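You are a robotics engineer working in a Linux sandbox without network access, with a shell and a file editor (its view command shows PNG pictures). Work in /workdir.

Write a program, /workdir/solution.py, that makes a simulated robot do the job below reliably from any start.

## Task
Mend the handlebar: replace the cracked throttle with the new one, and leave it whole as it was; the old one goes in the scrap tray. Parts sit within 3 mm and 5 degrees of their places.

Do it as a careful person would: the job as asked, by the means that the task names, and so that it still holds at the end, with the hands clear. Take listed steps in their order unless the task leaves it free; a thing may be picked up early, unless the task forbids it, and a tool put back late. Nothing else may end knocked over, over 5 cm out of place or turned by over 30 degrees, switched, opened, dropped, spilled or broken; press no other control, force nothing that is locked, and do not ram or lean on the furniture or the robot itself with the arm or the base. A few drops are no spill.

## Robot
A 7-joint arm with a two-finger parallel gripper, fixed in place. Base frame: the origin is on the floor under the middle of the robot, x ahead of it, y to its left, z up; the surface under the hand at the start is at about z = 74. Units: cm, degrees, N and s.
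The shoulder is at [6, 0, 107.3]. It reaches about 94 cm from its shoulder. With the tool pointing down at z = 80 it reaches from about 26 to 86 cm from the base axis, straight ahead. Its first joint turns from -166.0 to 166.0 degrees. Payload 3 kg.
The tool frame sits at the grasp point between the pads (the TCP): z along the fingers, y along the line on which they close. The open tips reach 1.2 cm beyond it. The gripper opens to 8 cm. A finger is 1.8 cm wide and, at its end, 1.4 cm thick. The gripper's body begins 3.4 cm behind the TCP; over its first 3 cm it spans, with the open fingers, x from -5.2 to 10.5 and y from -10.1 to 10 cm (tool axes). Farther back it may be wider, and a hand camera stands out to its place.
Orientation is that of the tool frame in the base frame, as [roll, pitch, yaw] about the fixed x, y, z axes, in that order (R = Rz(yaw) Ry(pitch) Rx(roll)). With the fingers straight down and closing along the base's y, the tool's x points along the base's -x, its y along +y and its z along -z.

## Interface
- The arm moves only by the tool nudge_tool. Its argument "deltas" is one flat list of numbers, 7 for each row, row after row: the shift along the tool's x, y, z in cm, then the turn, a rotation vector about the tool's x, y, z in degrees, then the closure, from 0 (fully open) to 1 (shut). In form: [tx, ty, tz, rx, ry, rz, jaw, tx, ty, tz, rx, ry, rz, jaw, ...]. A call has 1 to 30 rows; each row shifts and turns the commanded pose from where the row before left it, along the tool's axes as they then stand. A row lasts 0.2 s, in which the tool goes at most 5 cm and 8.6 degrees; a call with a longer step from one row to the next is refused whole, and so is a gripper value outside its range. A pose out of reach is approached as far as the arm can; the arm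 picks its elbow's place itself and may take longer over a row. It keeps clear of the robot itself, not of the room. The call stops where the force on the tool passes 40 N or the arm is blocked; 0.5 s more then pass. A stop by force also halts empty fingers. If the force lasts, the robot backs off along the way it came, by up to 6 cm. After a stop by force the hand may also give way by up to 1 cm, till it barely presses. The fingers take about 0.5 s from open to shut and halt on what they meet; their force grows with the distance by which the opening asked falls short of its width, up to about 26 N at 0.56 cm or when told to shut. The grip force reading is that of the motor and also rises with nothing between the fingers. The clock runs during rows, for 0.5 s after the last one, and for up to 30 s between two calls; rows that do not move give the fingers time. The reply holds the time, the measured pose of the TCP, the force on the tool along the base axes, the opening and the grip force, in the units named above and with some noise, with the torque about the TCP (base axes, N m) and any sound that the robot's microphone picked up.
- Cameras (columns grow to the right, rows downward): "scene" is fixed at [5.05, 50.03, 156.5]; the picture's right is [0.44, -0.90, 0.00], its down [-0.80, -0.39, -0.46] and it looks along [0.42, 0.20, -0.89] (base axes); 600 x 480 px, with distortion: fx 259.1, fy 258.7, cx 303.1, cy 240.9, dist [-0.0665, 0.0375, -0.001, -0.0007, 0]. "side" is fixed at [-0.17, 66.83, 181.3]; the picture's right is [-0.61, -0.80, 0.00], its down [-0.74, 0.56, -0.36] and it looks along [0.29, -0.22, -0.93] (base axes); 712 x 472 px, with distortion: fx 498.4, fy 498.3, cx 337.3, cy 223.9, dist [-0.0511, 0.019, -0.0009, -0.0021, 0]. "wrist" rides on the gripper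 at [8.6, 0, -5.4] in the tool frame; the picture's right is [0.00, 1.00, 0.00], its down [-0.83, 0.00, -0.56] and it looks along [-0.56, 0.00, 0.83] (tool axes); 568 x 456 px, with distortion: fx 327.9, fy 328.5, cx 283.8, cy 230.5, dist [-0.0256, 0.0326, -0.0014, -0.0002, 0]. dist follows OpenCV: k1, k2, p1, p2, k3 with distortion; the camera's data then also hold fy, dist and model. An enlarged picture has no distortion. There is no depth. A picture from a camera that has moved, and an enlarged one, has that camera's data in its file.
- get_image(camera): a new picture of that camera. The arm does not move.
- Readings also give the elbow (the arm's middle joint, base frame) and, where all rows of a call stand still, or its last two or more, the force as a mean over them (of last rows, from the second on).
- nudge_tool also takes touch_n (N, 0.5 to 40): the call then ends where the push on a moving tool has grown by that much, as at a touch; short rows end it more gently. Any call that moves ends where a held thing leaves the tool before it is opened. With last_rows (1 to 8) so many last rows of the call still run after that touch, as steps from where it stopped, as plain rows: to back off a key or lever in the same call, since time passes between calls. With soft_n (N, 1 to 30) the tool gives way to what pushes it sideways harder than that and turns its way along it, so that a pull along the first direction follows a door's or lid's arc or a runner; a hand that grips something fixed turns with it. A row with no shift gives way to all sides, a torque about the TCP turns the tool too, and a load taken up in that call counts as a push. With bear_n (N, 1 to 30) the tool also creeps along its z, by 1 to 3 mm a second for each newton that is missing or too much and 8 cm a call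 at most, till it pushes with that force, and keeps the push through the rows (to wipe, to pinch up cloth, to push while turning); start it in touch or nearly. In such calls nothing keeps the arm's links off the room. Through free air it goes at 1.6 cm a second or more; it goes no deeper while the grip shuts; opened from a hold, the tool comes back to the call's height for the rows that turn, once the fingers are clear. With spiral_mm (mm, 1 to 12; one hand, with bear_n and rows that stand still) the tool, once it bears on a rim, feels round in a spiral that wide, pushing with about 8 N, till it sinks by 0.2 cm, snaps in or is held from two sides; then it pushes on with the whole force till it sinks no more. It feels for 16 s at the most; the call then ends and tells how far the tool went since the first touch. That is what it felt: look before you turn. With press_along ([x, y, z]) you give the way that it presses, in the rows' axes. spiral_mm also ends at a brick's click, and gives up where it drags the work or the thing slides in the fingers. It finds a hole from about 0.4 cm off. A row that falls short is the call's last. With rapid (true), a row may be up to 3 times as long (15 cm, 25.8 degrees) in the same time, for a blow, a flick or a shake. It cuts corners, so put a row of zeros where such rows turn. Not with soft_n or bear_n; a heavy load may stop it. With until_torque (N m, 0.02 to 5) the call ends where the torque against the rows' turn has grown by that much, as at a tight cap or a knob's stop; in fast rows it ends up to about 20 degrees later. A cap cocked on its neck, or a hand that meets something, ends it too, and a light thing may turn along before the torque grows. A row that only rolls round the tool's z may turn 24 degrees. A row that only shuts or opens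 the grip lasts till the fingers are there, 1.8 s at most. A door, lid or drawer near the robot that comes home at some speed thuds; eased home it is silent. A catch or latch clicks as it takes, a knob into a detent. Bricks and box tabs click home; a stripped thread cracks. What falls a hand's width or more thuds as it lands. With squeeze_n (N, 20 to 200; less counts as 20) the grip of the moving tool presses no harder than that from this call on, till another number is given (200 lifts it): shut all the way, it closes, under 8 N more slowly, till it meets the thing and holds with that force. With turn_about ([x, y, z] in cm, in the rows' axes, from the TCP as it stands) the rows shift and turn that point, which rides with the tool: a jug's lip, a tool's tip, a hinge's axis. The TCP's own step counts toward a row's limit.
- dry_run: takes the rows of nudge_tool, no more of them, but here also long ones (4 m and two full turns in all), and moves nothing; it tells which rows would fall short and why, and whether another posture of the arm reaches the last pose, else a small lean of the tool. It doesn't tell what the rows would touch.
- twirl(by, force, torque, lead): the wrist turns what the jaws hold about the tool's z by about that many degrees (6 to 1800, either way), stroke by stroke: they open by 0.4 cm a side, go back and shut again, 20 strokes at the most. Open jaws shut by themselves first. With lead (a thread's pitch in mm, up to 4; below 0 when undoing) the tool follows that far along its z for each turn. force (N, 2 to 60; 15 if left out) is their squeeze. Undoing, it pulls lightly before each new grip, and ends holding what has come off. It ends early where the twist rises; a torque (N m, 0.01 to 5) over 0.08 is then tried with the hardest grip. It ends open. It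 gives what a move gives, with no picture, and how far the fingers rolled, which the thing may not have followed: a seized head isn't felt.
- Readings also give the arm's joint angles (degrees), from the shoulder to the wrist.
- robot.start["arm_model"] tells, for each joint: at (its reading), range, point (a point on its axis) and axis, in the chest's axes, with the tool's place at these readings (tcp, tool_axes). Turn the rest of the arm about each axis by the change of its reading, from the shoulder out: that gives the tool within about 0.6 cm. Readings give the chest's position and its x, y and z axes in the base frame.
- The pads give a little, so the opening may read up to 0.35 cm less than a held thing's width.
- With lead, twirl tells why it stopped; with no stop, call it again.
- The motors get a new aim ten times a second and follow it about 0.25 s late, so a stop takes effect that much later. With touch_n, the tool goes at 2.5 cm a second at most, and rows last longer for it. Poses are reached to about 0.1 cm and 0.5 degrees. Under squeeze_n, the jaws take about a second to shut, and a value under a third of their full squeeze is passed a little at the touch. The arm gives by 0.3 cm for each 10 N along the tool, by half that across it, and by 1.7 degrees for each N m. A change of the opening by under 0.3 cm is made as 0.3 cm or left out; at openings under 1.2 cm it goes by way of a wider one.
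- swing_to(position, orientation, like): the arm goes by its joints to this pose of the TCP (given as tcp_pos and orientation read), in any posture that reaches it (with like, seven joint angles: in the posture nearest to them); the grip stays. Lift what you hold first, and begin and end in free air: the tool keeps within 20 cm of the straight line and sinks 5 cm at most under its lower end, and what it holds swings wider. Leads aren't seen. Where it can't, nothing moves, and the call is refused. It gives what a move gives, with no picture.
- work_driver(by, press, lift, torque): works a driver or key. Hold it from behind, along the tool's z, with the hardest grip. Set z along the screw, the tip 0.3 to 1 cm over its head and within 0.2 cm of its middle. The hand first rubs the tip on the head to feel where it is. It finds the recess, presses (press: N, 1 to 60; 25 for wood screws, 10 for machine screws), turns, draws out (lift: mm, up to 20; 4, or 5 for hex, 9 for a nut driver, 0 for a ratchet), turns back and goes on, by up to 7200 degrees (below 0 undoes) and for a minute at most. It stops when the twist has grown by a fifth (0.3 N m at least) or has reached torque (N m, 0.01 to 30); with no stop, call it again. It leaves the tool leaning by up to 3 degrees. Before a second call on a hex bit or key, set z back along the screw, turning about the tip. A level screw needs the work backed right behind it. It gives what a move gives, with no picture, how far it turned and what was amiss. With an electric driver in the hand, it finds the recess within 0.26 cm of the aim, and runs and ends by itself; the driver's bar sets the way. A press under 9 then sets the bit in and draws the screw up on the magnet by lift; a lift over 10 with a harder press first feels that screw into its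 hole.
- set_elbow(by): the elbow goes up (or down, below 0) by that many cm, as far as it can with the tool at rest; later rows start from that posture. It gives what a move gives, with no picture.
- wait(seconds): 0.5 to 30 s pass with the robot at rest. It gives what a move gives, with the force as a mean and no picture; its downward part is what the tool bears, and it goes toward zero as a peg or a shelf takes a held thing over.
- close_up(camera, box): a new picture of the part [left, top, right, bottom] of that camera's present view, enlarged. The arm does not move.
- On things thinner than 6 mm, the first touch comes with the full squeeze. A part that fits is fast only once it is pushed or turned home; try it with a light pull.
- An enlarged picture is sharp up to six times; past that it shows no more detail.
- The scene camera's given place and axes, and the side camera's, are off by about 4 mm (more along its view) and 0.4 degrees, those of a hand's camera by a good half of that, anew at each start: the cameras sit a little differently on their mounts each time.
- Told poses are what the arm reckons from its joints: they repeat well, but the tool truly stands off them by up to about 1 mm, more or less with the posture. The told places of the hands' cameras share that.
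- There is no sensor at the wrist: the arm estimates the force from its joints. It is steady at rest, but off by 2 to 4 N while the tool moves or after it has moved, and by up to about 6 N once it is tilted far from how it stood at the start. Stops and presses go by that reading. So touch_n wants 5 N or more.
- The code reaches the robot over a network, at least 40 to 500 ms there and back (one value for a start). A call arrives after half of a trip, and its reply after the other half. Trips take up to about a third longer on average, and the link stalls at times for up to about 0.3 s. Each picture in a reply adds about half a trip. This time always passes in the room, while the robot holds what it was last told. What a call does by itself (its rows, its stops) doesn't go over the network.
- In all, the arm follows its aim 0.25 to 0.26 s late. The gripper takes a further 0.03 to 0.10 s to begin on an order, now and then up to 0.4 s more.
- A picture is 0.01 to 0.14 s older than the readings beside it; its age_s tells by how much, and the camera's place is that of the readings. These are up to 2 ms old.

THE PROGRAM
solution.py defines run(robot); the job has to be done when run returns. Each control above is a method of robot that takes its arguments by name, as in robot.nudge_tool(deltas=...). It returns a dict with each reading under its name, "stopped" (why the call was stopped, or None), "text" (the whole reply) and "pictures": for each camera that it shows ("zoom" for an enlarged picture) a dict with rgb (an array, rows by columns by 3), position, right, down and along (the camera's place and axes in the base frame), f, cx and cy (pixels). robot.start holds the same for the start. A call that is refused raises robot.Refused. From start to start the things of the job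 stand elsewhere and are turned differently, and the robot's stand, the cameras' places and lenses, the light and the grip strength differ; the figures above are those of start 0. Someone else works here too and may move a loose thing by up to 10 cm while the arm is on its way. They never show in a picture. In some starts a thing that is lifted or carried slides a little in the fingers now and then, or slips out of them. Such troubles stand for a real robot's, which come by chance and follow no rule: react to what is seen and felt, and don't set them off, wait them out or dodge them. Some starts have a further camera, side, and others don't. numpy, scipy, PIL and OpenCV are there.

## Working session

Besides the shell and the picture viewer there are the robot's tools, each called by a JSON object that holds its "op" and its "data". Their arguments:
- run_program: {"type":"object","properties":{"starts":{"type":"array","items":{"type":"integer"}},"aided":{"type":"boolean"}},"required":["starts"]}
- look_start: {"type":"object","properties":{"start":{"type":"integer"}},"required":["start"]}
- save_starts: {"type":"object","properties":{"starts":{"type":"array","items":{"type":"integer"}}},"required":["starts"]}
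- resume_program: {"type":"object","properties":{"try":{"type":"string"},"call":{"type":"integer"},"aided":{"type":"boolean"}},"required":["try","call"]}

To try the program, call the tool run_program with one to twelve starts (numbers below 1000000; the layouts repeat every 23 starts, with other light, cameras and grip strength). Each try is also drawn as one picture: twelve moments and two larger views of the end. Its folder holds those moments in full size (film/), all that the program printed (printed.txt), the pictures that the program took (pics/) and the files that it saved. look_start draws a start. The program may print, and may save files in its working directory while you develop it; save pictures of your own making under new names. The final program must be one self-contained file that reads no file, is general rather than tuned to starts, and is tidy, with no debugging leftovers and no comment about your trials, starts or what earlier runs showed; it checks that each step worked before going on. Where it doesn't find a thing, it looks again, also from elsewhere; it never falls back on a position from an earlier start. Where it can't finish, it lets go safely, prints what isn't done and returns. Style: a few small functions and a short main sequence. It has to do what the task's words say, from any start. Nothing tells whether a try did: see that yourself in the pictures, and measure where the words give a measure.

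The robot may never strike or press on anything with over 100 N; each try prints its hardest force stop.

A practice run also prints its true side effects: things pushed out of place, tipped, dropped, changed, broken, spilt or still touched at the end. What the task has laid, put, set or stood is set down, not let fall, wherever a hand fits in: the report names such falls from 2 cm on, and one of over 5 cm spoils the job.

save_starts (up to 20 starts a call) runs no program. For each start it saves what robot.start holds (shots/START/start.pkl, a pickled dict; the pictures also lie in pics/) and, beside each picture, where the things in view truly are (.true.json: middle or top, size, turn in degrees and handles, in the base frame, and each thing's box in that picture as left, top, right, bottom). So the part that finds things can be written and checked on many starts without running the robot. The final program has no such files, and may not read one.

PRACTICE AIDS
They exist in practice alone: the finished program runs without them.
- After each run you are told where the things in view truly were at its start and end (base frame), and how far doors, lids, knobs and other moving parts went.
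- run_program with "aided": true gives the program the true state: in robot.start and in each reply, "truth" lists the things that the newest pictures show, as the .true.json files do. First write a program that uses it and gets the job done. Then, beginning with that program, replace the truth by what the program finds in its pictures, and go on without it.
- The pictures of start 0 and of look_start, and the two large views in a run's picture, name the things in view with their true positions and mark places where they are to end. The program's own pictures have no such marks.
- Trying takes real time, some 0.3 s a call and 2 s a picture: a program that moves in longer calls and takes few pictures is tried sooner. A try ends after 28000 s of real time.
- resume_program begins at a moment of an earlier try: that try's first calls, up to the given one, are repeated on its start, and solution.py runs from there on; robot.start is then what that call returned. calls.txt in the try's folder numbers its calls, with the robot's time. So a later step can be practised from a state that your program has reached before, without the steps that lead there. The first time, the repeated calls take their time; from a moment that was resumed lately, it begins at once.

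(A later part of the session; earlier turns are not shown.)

```bash
cd /workdir && ls && ls src && cat mk.sh lg.sh && cat src/a_geometry.py src/b_things.py
```

```text
base.py
col.py
data
dev.py
lg.sh
mk.sh
mont.py
o1.txt
o2.txt
pics
runs
shots
solution.py
src
start0
t1.py
t2.py
t3.py
t4.py
t5.py
t6.py
t7.py
tab.py
x1.py
x2.py
x2h.py
a_geometry.py
b_things.py
c_vision.py
d_find.py
e_arm.py
f_plan.py
g_job.py
z_debug.py
#!/bin/bash
cd /workdir; if [ "$1" = final ]; then cat src/[a-y]_*.py > solution.py; else cat src/[a-y]_*.py src/z_debug.py $@ > solution.py; fi; python3 -c "import ast;ast.parse(open('solution.py').read())"; wc -l solution.py
#!/bin/bash
# usage: lg.sh run from to
sed -n "${2:-1},${3:-9999}p" /workdir/runs/$1*/log.txt | grep -v '^  File\|^    [a-z_]*(\|~~\|try:' | sed "s/\['mean force[^]]*\]'\]//; s/the force on the tool changed by as much as was asked.*/TOUCH/; s/, 'spiral_mm.*}/}/" | cut -c1-${4:-200}
"""Replace the cracked throttle on the handlebar.

The wrist camera finds the bar, the parts rest, the scrap tray and the parts by
fitting their outlines. Cap, grip and collar wait on the rest while the throttle
is changed. Units are cm, degrees and N. A pose is a 4x4 matrix; a part's x axis
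is its own axis and points towards the free end of the bar.
"""
import itertools
from collections import namedtuple

import cv2
import numpy as np
from scipy.ndimage import gaussian_filter1d
from scipy.spatial import ConvexHull
from scipy.spatial.transform import Rotation

X, Y, UP = np.eye(3)


class Trouble(Exception):
    """A step did not work."""


# ---------------------------------------------------------------- geometry

def unit(v):
    return v / np.linalg.norm(v, axis=-1, keepdims=True)


def shift(v):
    pose = np.eye(4)
    pose[:3, 3] = v
    return pose


def turn(axis, degrees=1.0):
    pose = np.eye(4)
    pose[:3, :3] = Rotation.from_rotvec(axis * degrees, degrees=True).as_matrix()
    return pose


def frame(origin, x, z=UP):
    """The pose whose x axis is x and whose z axis is as near to z as it can be."""
    x = unit(x)
    y = unit(np.cross(z if abs(unit(z) @ x) < 0.999 else np.roll(z, 1), x))
    pose = shift(origin)
    pose[:3, :3] = np.column_stack([x, y, np.cross(x, y)])
    return pose


def inv(pose):
    return np.linalg.inv(pose)


def at(pose):
    return pose[:3, 3]


def axis_of(pose):
    return pose[:3, 0]


def carry(pose, points):
    return points @ pose[:3, :3].T + at(pose)


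def angle(a, b):
    return np.degrees(np.arccos(np.clip(unit(a) @ unit(b), -1, 1)))


def rotation(pose):
    return Rotation.from_matrix(pose[:3, :3]).as_rotvec(degrees=True)


def skin_of(triangles, spacing):
    """Points spread over triangles; their corners come first."""
    points = [triangles.reshape(-1, 3)]
    for a, b, c in triangles:
        n = int(2 * max(np.linalg.norm(b - a), np.linalg.norm(c - a)) / spacing) + 2
        s, t = np.mgrid[0:1:n * 1j, 0:1:n * 1j].reshape(2, -1)
        points.append((a + np.outer(s, b - a) + np.outer(t, c - a))[s + t < 1.001])
    points = np.vstack(points)
    return points[np.unique(np.floor(points / spacing), axis=0, return_index=True)[1]]


class Solid:
    """A convex body of one colour, with points along its edges and over its skin."""

    def __init__(self, corners, colour=None, spacing=0.5):
        hull = ConvexHull(corners)
        self.corners, self.colour = corners, colour
        self.planes = np.unique(hull.equations.round(6), axis=0)
        edges = []
        for i, (face, others) in enumerate(zip(hull.simplices, hull.neighbors)):
            for k, j in enumerate(others):
                sides = hull.equations[[i, j], :3]
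                if j > i and sides[0] @ sides[1] < 0.9999:
                    a, b = corners[np.delete(face, k)]
                    n = int(np.linalg.norm(b - a) / spacing) + 1
                    edges += [[a + (b - a) * (t + 0.5) / n, unit(b - a), *sides] for t in range(n)]
        self.edges = np.array(edges)
        self.skin = skin_of(corners[hull.simplices], max(spacing, 0.7))

    def entry(self, eye, points):
        """Where the lines from eye (0) to the points (1) enter the body; inf if they miss."""
        height = self.planes[:, :3] @ eye + self.planes[:, 3]
        rate = (points - eye) @ self.planes[:, :3].T + 1e-12
        enter = np.where(rate < 0, -height / rate, 0).max(1)
        leave = np.where(rate > 0, -height / rate, np.inf).min(1)
        return np.where(enter < leave, enter, np.inf)


def corners_of(x, y, z):
    return np.array(list(itertools.product(x, y, z)), float)


def block(x, y, z, colour=None):
    return Solid(corners_of(x, y, z), colour)


def tapered(one_end, other_end, colour=None, spacing=0.5):
    return Solid(np.vstack([one_end, other_end]), colour, spacing)


def drum(x0, x1, radius, colour=None, chamfer=0.06):
    t = np.linspace(0, 2 * np.pi, 48, endpoint=False)
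    rings = [(x0, radius - chamfer), (x0 + chamfer, radius), (x1 - chamfer, radius), (x1, radius - chamfer)]
    return Solid(np.vstack([np.c_[x + 0 * t, r * np.cos(t), r * np.sin(t)] for x, r in rings]), colour, 0.3)



# -------------------------------------------------------------- the things

class Thing:
    """solids are what the camera looks for. The hand keeps clear of them, or of the walls of a hollow thing."""

    def __init__(self, name, solids, walls=None):
        self.name, self.solids = name, solids
        self.skin = np.vstack([solid.skin for solid in walls or solids])


class Part(Thing):
    """A round part.

    drums are (from, to, radius, chamfer), and the first is the one to grip, at one
    of the spots. seat is the part's place, counted from the bar's end.
    """

    def __init__(self, name, colour, seat, spots, drums):
        super().__init__(name, [drum(a, b, r, colour, c) for a, b, r, c in drums])
        self.colour, self.seat, self.spots, self.drums = colour, seat, spots, drums
        self.inner, self.outer = min(d[0] for d in drums), max(d[1] for d in drums)
        self.width, self.radius = 2 * drums[0][2], max(d[2] for d in drums)


CAP = Part("bar end cap", "black", 0.2, [0.85], [(-0.17, 1.4, 1.68, 0.1), (-1.4, -0.17, 0.78, 0.06)])
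GRIP = Part("half grip", "brown", -3.35, [0, 2], [(-3.3, 3.3, 1.59, 0.06)])
COLLAR = Part("spacer collar", "red", -7.4, [0.35], [(-0.7, 0.7, 1.78, 0.06)])
THROTTLE = [(-0.8, 3.2, 1.75, 0.06), (-3.2, -0.8, 2.2, 0.2)]
OLD = Part("cracked throttle", "grey", -11.3, [0.6, 2], THROTTLE)
NEW = Part("new throttle", "black", -11.3, [0.6, 2], THROTTLE)
FITTED = (OLD, COLLAR, GRIP, CAP)

BAR_HEIGHT, RAIL_HEIGHT, RAIL_GAP, TRAY_FLOOR = 10.5, 2.0, 1.05, 0.4
BAR = Thing("handlebar", [drum(-16, 0, 1.11), drum(-55, -14.5, 1.7), block((-29.4, -24.6), (-2.6, 9.5), (-2.6, 3)),
                          block((-29, -25), (5.5, 9.5), (-10.5, 5.2)), block((-31.5, -22.5), (3, 12), (-10.5, -9.6))])
REST = Thing("parts rest", [block((-17.5, 17.5), (-3, 3), (0, 0.6), "wood")] + [
    block(x, (RAIL_GAP * side, 1.65 * side), (0.6, RAIL_HEIGHT), "wood") for x in ((-5.4, 17), (-12, -8.2)) for side in (1, -1)])
TRAY = Thing("scrap tray", [tapered(corners_of((-7.1, 7.1), (-5.1, 5.1), [0]), corners_of((-7.5, 7.5), (-5.5, 5.5), [3]), "yellow")],
             [wall for side in (1, -1) for wall in (block((-7.5, 7.5), (4.9 * side, 5.5 * side), (0, 3)),
                                                    block((6.9 * side, 7.5 * side), (-5.5, 5.5), (0, 3)))])
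LEAFLET = Thing("leaflet", [tapered(corners_of((-21, 21), (0, 0.2), [0]), corners_of((-21, 21), (13.7, 13.9), [26.5]), "paper", 1.5)])

FINGER = [block((-0.95, 0.95), (-0.05, 1.45), (-1.1, 1.25), "black"),
          tapered(corners_of((-1, 1), (0.7, 1.5), [-1.0]), corners_of((-1.2, 1.2), (1.3, 3.0), [-3.6]))]
HAND = np.array([[(-2, 2), (-10.2, 10.2), (-7, -3.4)], [(-3, 3), (-10.2, 10.2), (-10.5, -7)],
                 [(-5.3, 0), (-1.6, 1.6), (-10, -4.4)], [(7.3, 11), (-1.6, 1.6), (-8.6, -4.4)],
                 [(0, 9.5), (-1, 1), (-11, -7)], [(-5, 6), (-9.5, 6), (-14, -10)], [(-6, 6), (-6, 6), (-27, -14)]])
ASSEMBLY = [drum(a + p.seat, b + p.seat, r, p.colour, c) for p in FITTED for a, b, r, c in p.drums]
```

```bash
cd /workdir && cat src/c_vision.py src/d_find.py
```

```text
# ------------------------------------------------------------------ vision

def ramp(x, none, full):
    return np.clip((x - none) / (full - none), 0, 1)


def likeness(rgb, colour):
    """How much colours, given as multiples of the table's colour, look like the named one."""
    logs = np.log(rgb + 0.04)
    warm, blue, light = logs[..., 0] - logs[..., 1], logs[..., 2] - logs[..., 1], rgb.mean(-1)
    if colour == "red":
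        return ramp(warm, 0.55, 0.85)
    if colour == "brown":
        return ramp(warm, 0.27, 0.36) * ramp(warm, 0.75, 0.6) * ramp(blue, -0.12, -0.25) * ramp(blue, -0.8, -0.65)
    if colour == "wood":
        return ramp(warm, 0.07, 0.14) * ramp(warm, 0.36, 0.28) * ramp(blue, -0.12, -0.22) * ramp(blue, -0.65, -0.52)
    if colour == "yellow":
        return ramp(blue, -0.45, -0.65) * ramp(warm, 0.5, 0.35)
    plain = ramp(warm, 0.17, 0.09) * ramp(blue, -0.22, -0.13)
    if colour == "black":
        return plain * np.maximum(ramp(light, 0.65, 0.35), ramp(blue, 0.2, 0.35))
    if colour == "grey":
        return plain * ramp(light, 1.0, 0.65) * ramp(blue, 0.2, 0.1)
    return plain * ramp(blue, -0.01, -0.05) * ramp(light, 0.7, 1.0)


class Camera:
    """What is learnt about the wrist camera: its colour balance and its mounting error."""

    def __init__(self, picture, tool):
        self.mount = inv(tool) @ told_pose(picture)
        self.error = np.eye(4)
        self.white = None


def told_pose(picture):
    return frame(picture["position"], picture["right"], picture["along"])


class View:
    """One picture of the wrist camera."""

    def __init__(self, picture, camera, opening):
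        self.camera, self.told = camera, told_pose(picture)
        self.raw = cv2.GaussianBlur(picture["rgb"].astype(np.float32), (0, 0), 0.8)
        self.f = np.array([picture["f"], picture.get("fy", picture["f"])])
        self.centre = np.array([picture["cx"], picture["cy"]])
        self.lens = np.array(picture.get("dist", np.zeros(5)), float)
        self.tool = self.told @ inv(camera.mount)
        self.fingers = [(FINGER, self.tool @ turn(UP, a) @ shift(Y * opening / 2)) for a in (0, 180)]

    @property
    def pose(self):
        return self.told @ self.camera.error

    def white(self):
        if self.camera.white is not None:
            return self.camera.white
        pixels = self.raw[::4, ::4].reshape(-1, 3)
        plain = pixels[np.ptp(pixels, axis=1) < 0.25 * pixels.mean(1) + 1]
        return np.median(plain[plain.mean(1) >= np.median(plain.mean(1))], axis=0) * 0.92 + 1

    def project(self, points):
        local = carry(inv(self.pose), points)
        x, y = np.moveaxis(local[..., :2] / np.maximum(local[..., 2:], 0.5), -1, 0).clip(-2, 2)
        k1, k2, p1, p2, k3 = self.lens
        r2 = x * x + y * y
        gain = 1 + r2 * (k1 + r2 * (k2 + r2 * k3))
        return np.stack([x * gain + 2 * p1 * x * y + p2 * (r2 + 2 * x * x),
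                         y * gain + 2 * p2 * x * y + p1 * (r2 + 2 * y * y)], -1) * self.f + self.centre

    def shows(self, points, margin=3):
        pixels = self.project(points)
        return ((pixels > margin) & (pixels < np.array(self.raw.shape[1::-1]) - margin)).all(-1)

    def colours(self, points):
        pixels = self.project(points).astype(np.float32)
        return cv2.remap(self.raw, pixels, None, cv2.INTER_LINEAR, borderMode=cv2.BORDER_REPLICATE) / self.white()

    def blobs(self, colour, z, least, most):
        """Patches of a colour, as seen on the level z: their points, if their area (cm2) is in range."""
        mask = (likeness(self.raw / self.white(), colour) > 0.5).astype(np.uint8)
        count, labels, stats, _ = cv2.connectedComponentsWithStats(cv2.morphologyEx(mask, cv2.MORPH_OPEN, np.ones((3, 3))))
        matrix = np.array([[self.f[0], 0, self.centre[0]], [0, self.f[1], self.centre[1]], [0, 0, 1]])
        for k in np.flatnonzero(stats[1:, cv2.CC_STAT_AREA] > 15) + 1:
            pixels = np.argwhere(labels == k)[::3, ::-1].astype(float)
            flat = cv2.undistortPoints(pixels[:, None], matrix, self.lens)[:, 0]
            rays = np.c_[flat, np.ones(len(flat))] @ self.pose[:3, :3].T
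            depth = (z - self.pose[2, 3]) / np.minimum(rays[:, 2], -0.05)
            if least < 3 * np.sum((depth / self.f[0]) ** 2 / np.linalg.norm(rays, axis=1)) < most:
                yield at(self.pose) + rays * depth[:, None]


def outline(solids, pose, view, hiding=()):
    """The visible outline of a thing: points, outward directions and the colour within."""
    eye = carry(inv(pose), at(view.pose))
    found = []
    for solid in solids:
        points, tangents, side1, side2 = solid.edges.transpose(1, 0, 2)
        rim = np.sum((points - eye) * side1, 1) * np.sum((points - eye) * side2, 1) < 0
        points, out = points[rim], unit(np.cross(tangents[rim], points[rim] - eye))
        out *= np.sign(np.sum(out * (side1 + side2)[rim], 1))[:, None]
        probe = points + 0.03 * out
        keep = view.shows(carry(pose, points)) & (np.abs(np.sum(unit(points - eye) * tangents[rim], 1)) < 0.9)
        for other in solids:
            if other is not solid:
                keep &= other.entry(eye, probe) > (1e9 if other.colour == solid.colour else 0.985)
        for others, place in [*view.fingers, *hiding]:
            into = inv(place) @ pose
            for other in others:
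                alike = other.colour == solid.colour
                keep &= other.entry(carry(into, eye), carry(into, probe)) > (1e9 if alike else 0.985)
        if keep.any():
            found.append((carry(pose, points[keep]), out[keep] @ pose[:3, :3].T, solid.colour))
    return found


def edges_near(view, points, out, colour, reach):
    """Search across an outline, reach pixels each way: offsets (cm), pixel sizes (cm) and certainties."""
    size = np.linalg.norm(points - at(view.pose), axis=1) / view.f[0]
    pitch = max(0.5, reach / 12)
    steps = np.arange(-24, 25) * pitch
    rgb = view.colours(points[:, None] + out[:, None] * (size[:, None] * steps)[..., None])
    drop = -gaussian_filter1d(likeness(rgb, colour), 3, axis=1, order=1) * 7.5
    if reach > 3:
        response = drop.clip(0)
    else:
        change = np.linalg.norm(gaussian_filter1d(rgb, 1.5, axis=1, order=1), axis=2)
        response = change * (0.25 + drop.clip(0)[:, 24:25]) * 20
    best = np.argmax(response * np.exp(-0.5 * (steps / reach) ** 2) * (np.abs(steps) <= 1.5 * reach), axis=1).clip(1, 47)
    before, peak, after = (response[np.arange(len(best)), best + k] for k in (-1, 0, 1))
    fine = (0.5 * (after - before) / np.maximum(2 * peak - before - after, 1e-9)).clip(-1, 1)
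    return (steps[best] + fine * pitch) * size, size, ramp(peak, 0.1, 0.6)


def fit(solids, pose, views, give, reaches, hiding=(), calibrate=False):
    """Move a thing till its outline lies on the edges in the views.

    give holds how far it may be off: along its axes (cm) and about them (degrees).
    With calibrate, the camera's mounting error is found as well.
    """
    first, camera = pose, views[0].camera
    spread = np.r_[give, [0.25] * 3, [0.25] * 3] + 1e-6
    spread[6:] *= 1 if calibrate else 1e-5
    for reach in reaches:
        rows, offsets, weights = [], [], []
        for view in views:
            for points, out, colour in outline(solids, pose, view, hiding):
                offset, size, sure = edges_near(view, points, out, colour, reach)
                pulls = [np.c_[out @ of[:3, :3], np.radians(np.cross(points - at(of), out)) @ of[:3, :3]]
                         for of in (pose, view.pose)]
                rows.append(np.c_[pulls[0], -pulls[1]] / size[:, None])
                offsets.append(offset / size)
                weights.append(sure)
        if not rows:
            break
        rows, offsets, weights = np.vstack(rows), np.concatenate(offsets), np.concatenate(weights)
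        moved = inv(first) @ pose
        so_far = np.r_[at(moved), rotation(moved), at(camera.error), rotation(camera.error)] * (np.arange(12) < 6 + 6 * calibrate)
        noise, step = reach / 3, np.zeros(12)
        for width in (3, 1.5, 1, 1):
            w = weights / (1 + ((offsets - rows @ step) / (width * noise)) ** 2) ** 2 / (3 * noise) ** 2
            step = np.linalg.solve(rows.T * w @ rows + np.diag(spread ** -2.0), rows.T * w @ offsets - so_far / spread ** 2)
        pose = pose @ shift(step[:3]) @ turn(step[3:6])
        if calibrate:
            camera.error = camera.error @ shift(step[6:9]) @ turn(step[9:])
    return pose


def agreement(solids, pose, view, hiding=(), reach=2.5):
    """The share of a thing's outline that the view bears out; nan if too little of it is in sight."""
    marks = []
    for points, out, colour in outline(solids, pose, view, hiding):
        offset, size, sure = edges_near(view, points, out, colour, reach)
        inside = likeness(view.colours((points - out * np.maximum(0.2, 3 * size)[:, None])[None])[0], colour)
        marks += list(sure * ramp(np.abs(offset / size), 1.2 * reach, 0.5 * reach) * ramp(inside, 0.05, 0.4))
    return np.mean(marks) if len(marks) > 14 else np.nan


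COARSE, FINE = (24, 12, 8, 5), (4, 2.5, 1.5, 1.5)
ON_TABLE, LOOSE, ON_BAR = (5, 5, 0.1, 0, 0, 20), (1, 1, 1, 0, 8, 15), (1, 0.05, 0.05, 0, 0.5, 0.5)


def judge(solids, pose, views, hiding=(), reach=2.5):
    marks = [agreement(solids, pose, view, hiding, reach) for view in views]
    marks = [m for m in marks if not np.isnan(m)]
    return np.mean(marks) if marks else 0.0


def best_fit(solids, guesses, views, give, hiding=(), keep=3):
    """The best of the fits that begin at the most promising guesses, with its agreement."""
    guesses = sorted(guesses, key=lambda g: -judge(solids, g, views, hiding, 12))[:keep]
    fits = [fit(solids, g, views, give, COARSE + FINE, hiding) for g in guesses]
    return max(((judge(solids, f, views, hiding), f) for f in fits), key=lambda pair: pair[0], default=(0.0, None))


def long_axis(points):
    """The middle of a flat patch and the way of its length."""
    middle, (length, width), degrees = cv2.minAreaRect(points[:, :2].astype(np.float32))
    return shift([*middle, 0]) @ turn(UP, degrees + 90 * (width > length))


def spot_bar(view, table):
    """The bar's free end, found by the red collar that has a brown grip beside it."""
    level = table + BAR_HEIGHT
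    collars = [b.mean(0) for b in view.blobs("red", level, 1, 25)]
    grips = [b.mean(0) for b in view.blobs("brown", level, 5, 80)]
    guesses = [frame(c, g - c) @ shift(-X * COLLAR.seat) for c in collars for g in grips if 2 < np.linalg.norm(g - c) < 7]
    return best_fit(ASSEMBLY, guesses, [view], (3, 3, 3, 0, 0, 20))


def spot_flat(solids, views, table, way, hiding):
    """A tray or a rest on the table, whose length points more or less that way."""
    size = np.ptp(solids[0].corners, axis=0)
    area = size[0] * size[1]
    guesses = []
    for view in views:
        for blob in view.blobs(solids[0].colour, table + size[2] / 2, area / 5, area * 3):
            middle = shift(UP * table) @ long_axis(blob)
            middle = middle @ turn(UP, 180 * (axis_of(middle) @ way < 0))
            guesses += [middle @ shift(X * dx + Y * dy) @ turn(UP, yaw)
                        for yaw in ((0,) if size[0] > 20 else (0, 45, 90, 135))
                        for dx, dy in ((0, 0), (-4, 0), (4, 0), (0, -3), (0, 3))]
    return best_fit(solids, guesses, views, ON_TABLE, hiding, 4)


def spot_leaflet(views, bar, hiding):
    guesses = [bar @ shift([x, y, -BAR_HEIGHT]) @ turn(UP, yaw) for x in (-12, -5, 2) for y in range(9, 28, 3) for yaw in (-8, 4, 14)]
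    return best_fit(LEAFLET.solids, guesses, views, ON_TABLE, hiding, 4)



def spot_part(part, middle, views, table, hiding):
    """A loose part near a point: lying in any direction, or standing on an end."""
    place = shift([*middle[:2], table])
    lying = [shift(UP * lift) @ resting(part, place @ turn(UP, yaw)) for yaw in range(0, 360, 30) for lift in (0, 1.4)]
    standing = [resting(part, place @ turn(Y, tilt)) for tilt in (90, -90)]
    guesses = [shift(X * dx + Y * dy) @ g for g in lying + standing for dx, dy in ((0, 0), (1.2, 0), (-1.2, 0), (0, 1.2), (0, -1.2))]
    return best_fit(part.solids, guesses, views, LOOSE, hiding, 6)
```

```bash
cd /workdir && cat src/e_arm.py src/f_plan.py
```

```text
# ----------------------------------------------------------------- the arm

SHOULDER = np.array([6, 0, 107.3])
DOWN = turn(X, 180)


def lean_and_yaw(tools):
    """Tool poses as a lean from straight down, a yaw, and how far that is from the middle of the wrist's range."""
    x, z, out = tools[..., :3, 0], tools[..., :3, 2], tools[..., :3, 3] - SHOULDER
    lean = unit(np.cross(z, UP) + 1e-12) * np.degrees(np.arccos((-z[..., 2:]).clip(-1, 1)))
    x = x + x[..., 2:] / (1.000001 - z[..., 2:]) * (z - UP)
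    middle = np.degrees(np.arctan2(out[..., 1], out[..., 0])) + 225
    twist = (np.degrees(np.arctan2(x[..., 1], x[..., 0])) - middle + 180) % 360 - 180
    return lean, middle + twist, twist


def strain(tools):
    """How awkward tool poses are for the arm; inf where it is not sure to reach them."""
    lean, _, twist = lean_and_yaw(tools)
    lean = np.linalg.norm(lean, axis=-1)
    reach = np.linalg.norm(tools[..., :3, 3] - 20.7 * tools[..., :3, 2] - SHOULDER, axis=-1)
    able = (lean < 56) & (np.abs(twist) < 156) & (28 < reach) & (reach < 77)
    return np.where(able, lean / 20 + ramp(np.abs(twist), 100, 156) + 2 * ramp(reach, 70, 77), np.inf)


def steps_along(way, cm, degrees=7.0):
    """Poses along a way, without its first, at most so many cm and degrees apart."""
    poses = []
    for a, b in zip(way, way[1:]):
        (lean0, lean1), (yaw0, yaw1), _ = lean_and_yaw(np.array([a, b]))
        n = max(np.linalg.norm(at(b) - at(a)) / cm, (np.linalg.norm(lean1 - lean0) + abs(yaw1 - yaw0)) / degrees)
        for t in np.linspace(0, 1, int(n + 0.999) + 1)[1:]:
            poses.append(shift(at(a) + t * (at(b) - at(a))) @ turn(lean0 + t * (lean1 - lean0)) @ turn(UP, yaw0 + t * (yaw1 - yaw0)) @ DOWN)
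    return poses


class Arm:
    """The arm and its gripper. aim is the commanded pose, tool the measured one."""

    def __init__(self, robot):
        self.robot, self.reading, self.closure = robot, robot.start, 0.0
        self.aim = self.tool

    @property
    def tool(self):
        pose = shift(self.reading["tcp_pos"])
        pose[:3, :3] = Rotation.from_euler("xyz", self.reading["orientation"], degrees=True).as_matrix()
        return pose

    @property
    def opening(self):
        return self.reading["opening"]

    def send(self, poses, **options):
        """Go through the poses. Returns whether a touch ended the move."""
        for first in range(0, len(poses), 30):
            rows = []
            for pose in poses[first:first + 30]:
                step, self.aim = inv(self.aim) @ pose, pose
                rows += [*at(step), *rotation(step), self.closure]
            self.reading = self.robot.nudge_tool(deltas=[float(v) for v in rows], **options)
            if self.reading["stopped"]:
                self.aim = self.tool
                if "as much as was asked" in self.reading["stopped"]:
                    return True
                raise Trouble(self.reading["stopped"])
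        return False

    def move(self, *way, pace=4.0):
        """Move through free air, at pace cm a row."""
        self.send(steps_along([self.aim, *way], pace))
        miss, self.aim = inv(self.tool) @ self.aim, self.tool
        if np.linalg.norm(at(miss)) > 1 or np.linalg.norm(rotation(miss)) > 4:
            raise Trouble("the arm fell short of its goal")

    def feel(self, *way, force, pace=0.4):
        """Move slowly and stop at a touch. Returns whether there was one."""
        return self.send(steps_along([self.aim, *way], pace, 2.0), touch_n=force)

    def seek(self, way):
        """Push gently along a way, feeling round for the hole, and on till it goes no farther."""
        self.send([self.aim] * 2, bear_n=10, spiral_mm=5, press_along=[float(v) for v in way @ self.aim[:3, :3]])
        self.aim = self.tool

    def grip(self, opening):
        self.closure = float(np.clip(1 - opening / 8, 0, 1))
        self.send([self.aim])


# ---------------------------------------------------------------- planning

Hold = namedtuple("Hold", "tool width cost")
SLACK, SCANT, AMPLE = 1.6, 0.5, 2.0
ROLLS = np.array([turn(X, roll) for roll in range(0, 360, 15)])


class Bench:
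    """What is known of the workplace. places holds the poses of the things that are not in the hand."""

    def __init__(self, bar):
        self.places = {}
        self.set_bar(bar)

    def set_bar(self, bar):
        self.bar, self.table = bar, bar[2, 3] - BAR_HEIGHT
        self.places.update({BAR: bar, **{part: self.seat(part) for part in FITTED}})

    def seat(self, part):
        return self.bar @ shift(X * part.seat)

    def on_bar(self, pose):
        along, *across = at(inv(self.bar) @ pose)
        return np.linalg.norm(across) < 0.8 and along < 4

    def obstacles(self, but=None):
        return np.vstack([carry(pose, thing.skin) for thing, pose in self.places.items() if thing is not but])

    def hiding(self, but=None):
        return [(thing.solids, pose) for thing, pose in self.places.items() if thing not in (but, REST, TRAY, LEAFLET)]


def hand_room(tools, narrow, wide, points, table):
    """The room (cm) round the hand at each tool pose, for openings from narrow to wide. The fingers need a fifth of it."""
    finger = np.array([[(-0.9, 0.9), (narrow / 2, wide / 2 + 1.4), (-1, 1.2)],
                       [(-1.1, 1.1), (narrow / 2 + 0.6, wide / 2 + 2.7), (-3.4, -1)]])
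    boxes, weights = np.vstack([HAND, finger, finger * [[1], [-1], [1]]]), [1] * len(HAND) + [5] * 4
    middles, halves, tools = boxes.mean(2), np.ptp(boxes, axis=2) / 2, np.array(tools)
    local = (points - tools[:, None, :3, 3]) @ tools[:, :3, :3]
    near = (np.abs(local - [3, 0, -13]) < [10, 12, 15]).all(-1)
    rooms = np.full(near.shape, AMPLE)
    rooms[near] = (np.linalg.norm((np.abs(local[near][:, None] - middles) - halves).clip(0), axis=2) * weights).min(1)
    heights = tools[:, 2, 3:] + tools[:, 2, :3] @ middles.T - np.abs(tools[:, 2, :3]) @ halves.T - table
    return np.hstack([rooms, heights * weights]).min(1).clip(max=AMPLE)


def part_room(part, pose, points):
    local = carry(inv(pose), points)
    along, out = local[:, 0], np.hypot(local[:, 1], local[:, 2])
    return min(np.hypot(np.maximum(a - along, along - b).clip(0), (out - r).clip(0)).min() for a, b, r, _ in part.drums)


def way_out(tool):
    """From a grasp to the place from which the hand looks at it."""
    lifted = shift(UP * 0.8) @ tool
    return [tool] + [lifted @ shift(-UP * back) for back in (0, 2, 4, 6.5)]


def way_off(bench, part, pose, tool):
    """From a grasp on the bar to where the part is clear of the bar's end."""
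    length = 1.5 - part.inner - (inv(bench.bar) @ pose)[0, 3]
    return [shift(axis_of(bench.bar) * d) @ tool for d in np.linspace(0, length, 8)]


def room_to_work(bench, part, hold, pose, points):
    """The least room there is in taking a part from a pose, or in putting it there."""
    tool = pose @ hold.tool
    way, wide = way_out(tool), min(8, hold.width + SLACK)
    room = hand_room(way[:1], hold.width, wide, points, bench.table)[0]
    if room < SCANT:
        return room
    room = min(room, *hand_room(way[1:], hold.width, wide, points, bench.table))
    if bench.on_bar(pose):
        return min(room, *hand_room(way_off(bench, part, pose, tool), hold.width, hold.width, points, bench.table))
    return min(room, *(2 * part_room(part, t @ inv(hold.tool), points) for t in way[2:]))


def holds(part):
    """The ways to hold a part, across its width or by its ends: tool poses in the part's frame."""
    across = [Hold(shift(X * spot) @ turn(Y, pitch) @ turn(UP, yaw) @ DOWN @ shift(-UP * 0.3), part.width, k / 2 + yaw / 90)
              for k, spot in enumerate(part.spots) for pitch in range(-50, 51, 10) for yaw in (0, 180)]
    length = part.outer - part.inner
    by_ends = [Hold(shift(UP * 1.3) @ turn(UP, yaw) @ DOWN, length, 3) for yaw in (90, 270) if length > 6]
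    return [hold for hold in across + by_ends if hand_room([hold.tool], 8, 8, part.skin, -99) > SCANT]


def easiest(bench, part, hold, spots, points, limit=np.inf):
    """Of (cost, pose) spots, turned about their axes, the best to reach with this hold: its cost and pose."""
    poses = (np.array([pose for _, pose in spots]).reshape(-1, 1, 4, 4) @ ROLLS).reshape(-1, 4, 4)
    costs = np.repeat([cost for cost, _ in spots], len(ROLLS)) + strain(poses @ hold.tool)
    order, best = np.argsort(costs), (np.inf, None)
    for batch in np.array_split(order, 1 + len(order) // 100):
        batch = batch[costs[batch] < limit]
        if not len(batch):
            break
        for k in batch[hand_room(poses[batch] @ hold.tool, hold.width, hold.width, points[::23], bench.table) > SCANT]:
            room = room_to_work(bench, part, hold, poses[k], points) if costs[k] < limit else 0
            if room > SCANT and costs[k] + 2 * (AMPLE - room) < limit:
                limit = costs[k] + 2 * (AMPLE - room)
                best = limit, poses[k]
    return best


def plan_grasp(bench, part, spots):
    """The best hold that serves where the part is and at one of the spots; None if there is none."""
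    points, pose = bench.obstacles(but=part), bench.places[part]
    picks = []
    for hold in holds(part):
        cost, rolled = easiest(bench, part, hold, [(hold.cost, pose)], points)
        if rolled is not None:
            picks.append((cost, hold, rolled))
    limit, best = np.inf, None
    for cost, hold, rolled in sorted(picks, key=lambda pick: pick[0]):
        cost += easiest(bench, part, hold, spots, points, limit - cost)[0]
        if cost < limit:
            limit, best = cost, hold._replace(tool=inv(pose) @ rolled @ hold.tool)
    return best


def free_spots(bench, part, spots, room):
    points = bench.obstacles(but=part)
    return [(cost, pose) for cost, pose in spots if part_room(part, shift(UP * 0.7) @ pose, points) > room]


def resting(part, place):
    """The pose in which a part, turned as place is, touches the level of place."""
    return shift(-UP * (part.skin @ place[2, :3]).min()) @ place


def its_seat(bench, part):
    return [(0, bench.seat(part))]


def the_table(bench, part):
    spots = [(8 + np.hypot(x - 10, y + 4) / 8, resting(part, bench.bar @ shift([x, y, -BAR_HEIGHT])))
             for x in range(4, 20, 2) for y in range(-16, 5, 2)]
    return free_spots(bench, part, spots, 2.5)


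def the_rest(bench, part):
    """Where a part may wait: on the rails, from their outer end on, or else on the table."""
    height = RAIL_HEIGHT + np.sqrt(part.radius ** 2 - RAIL_GAP ** 2)
    spots = [((16.2 - x) / 3, bench.places[REST] @ shift([x - part.outer, 0, height]))
             for x in np.arange(16.2, part.outer - part.inner - 5, -0.4)]
    return free_spots(bench, part, spots, 0.45) + the_table(bench, part)


def the_tray(bench, part):
    spots = [(np.hypot(x, y) / 4 + abs(tilt) / 8,
              resting(part, bench.places[TRAY] @ shift([x, y, TRAY_FLOOR]) @ turn(UP, yaw) @ turn(Y, tilt)))
             for x in (-3, 0, 3) for y in (-2.2, -1.2, 0, 1.2, 2.2) for yaw in range(0, 360, 30) for tilt in (0, -14, 14, -26, 26)]
    return free_spots(bench, part, spots, 0.4)
```

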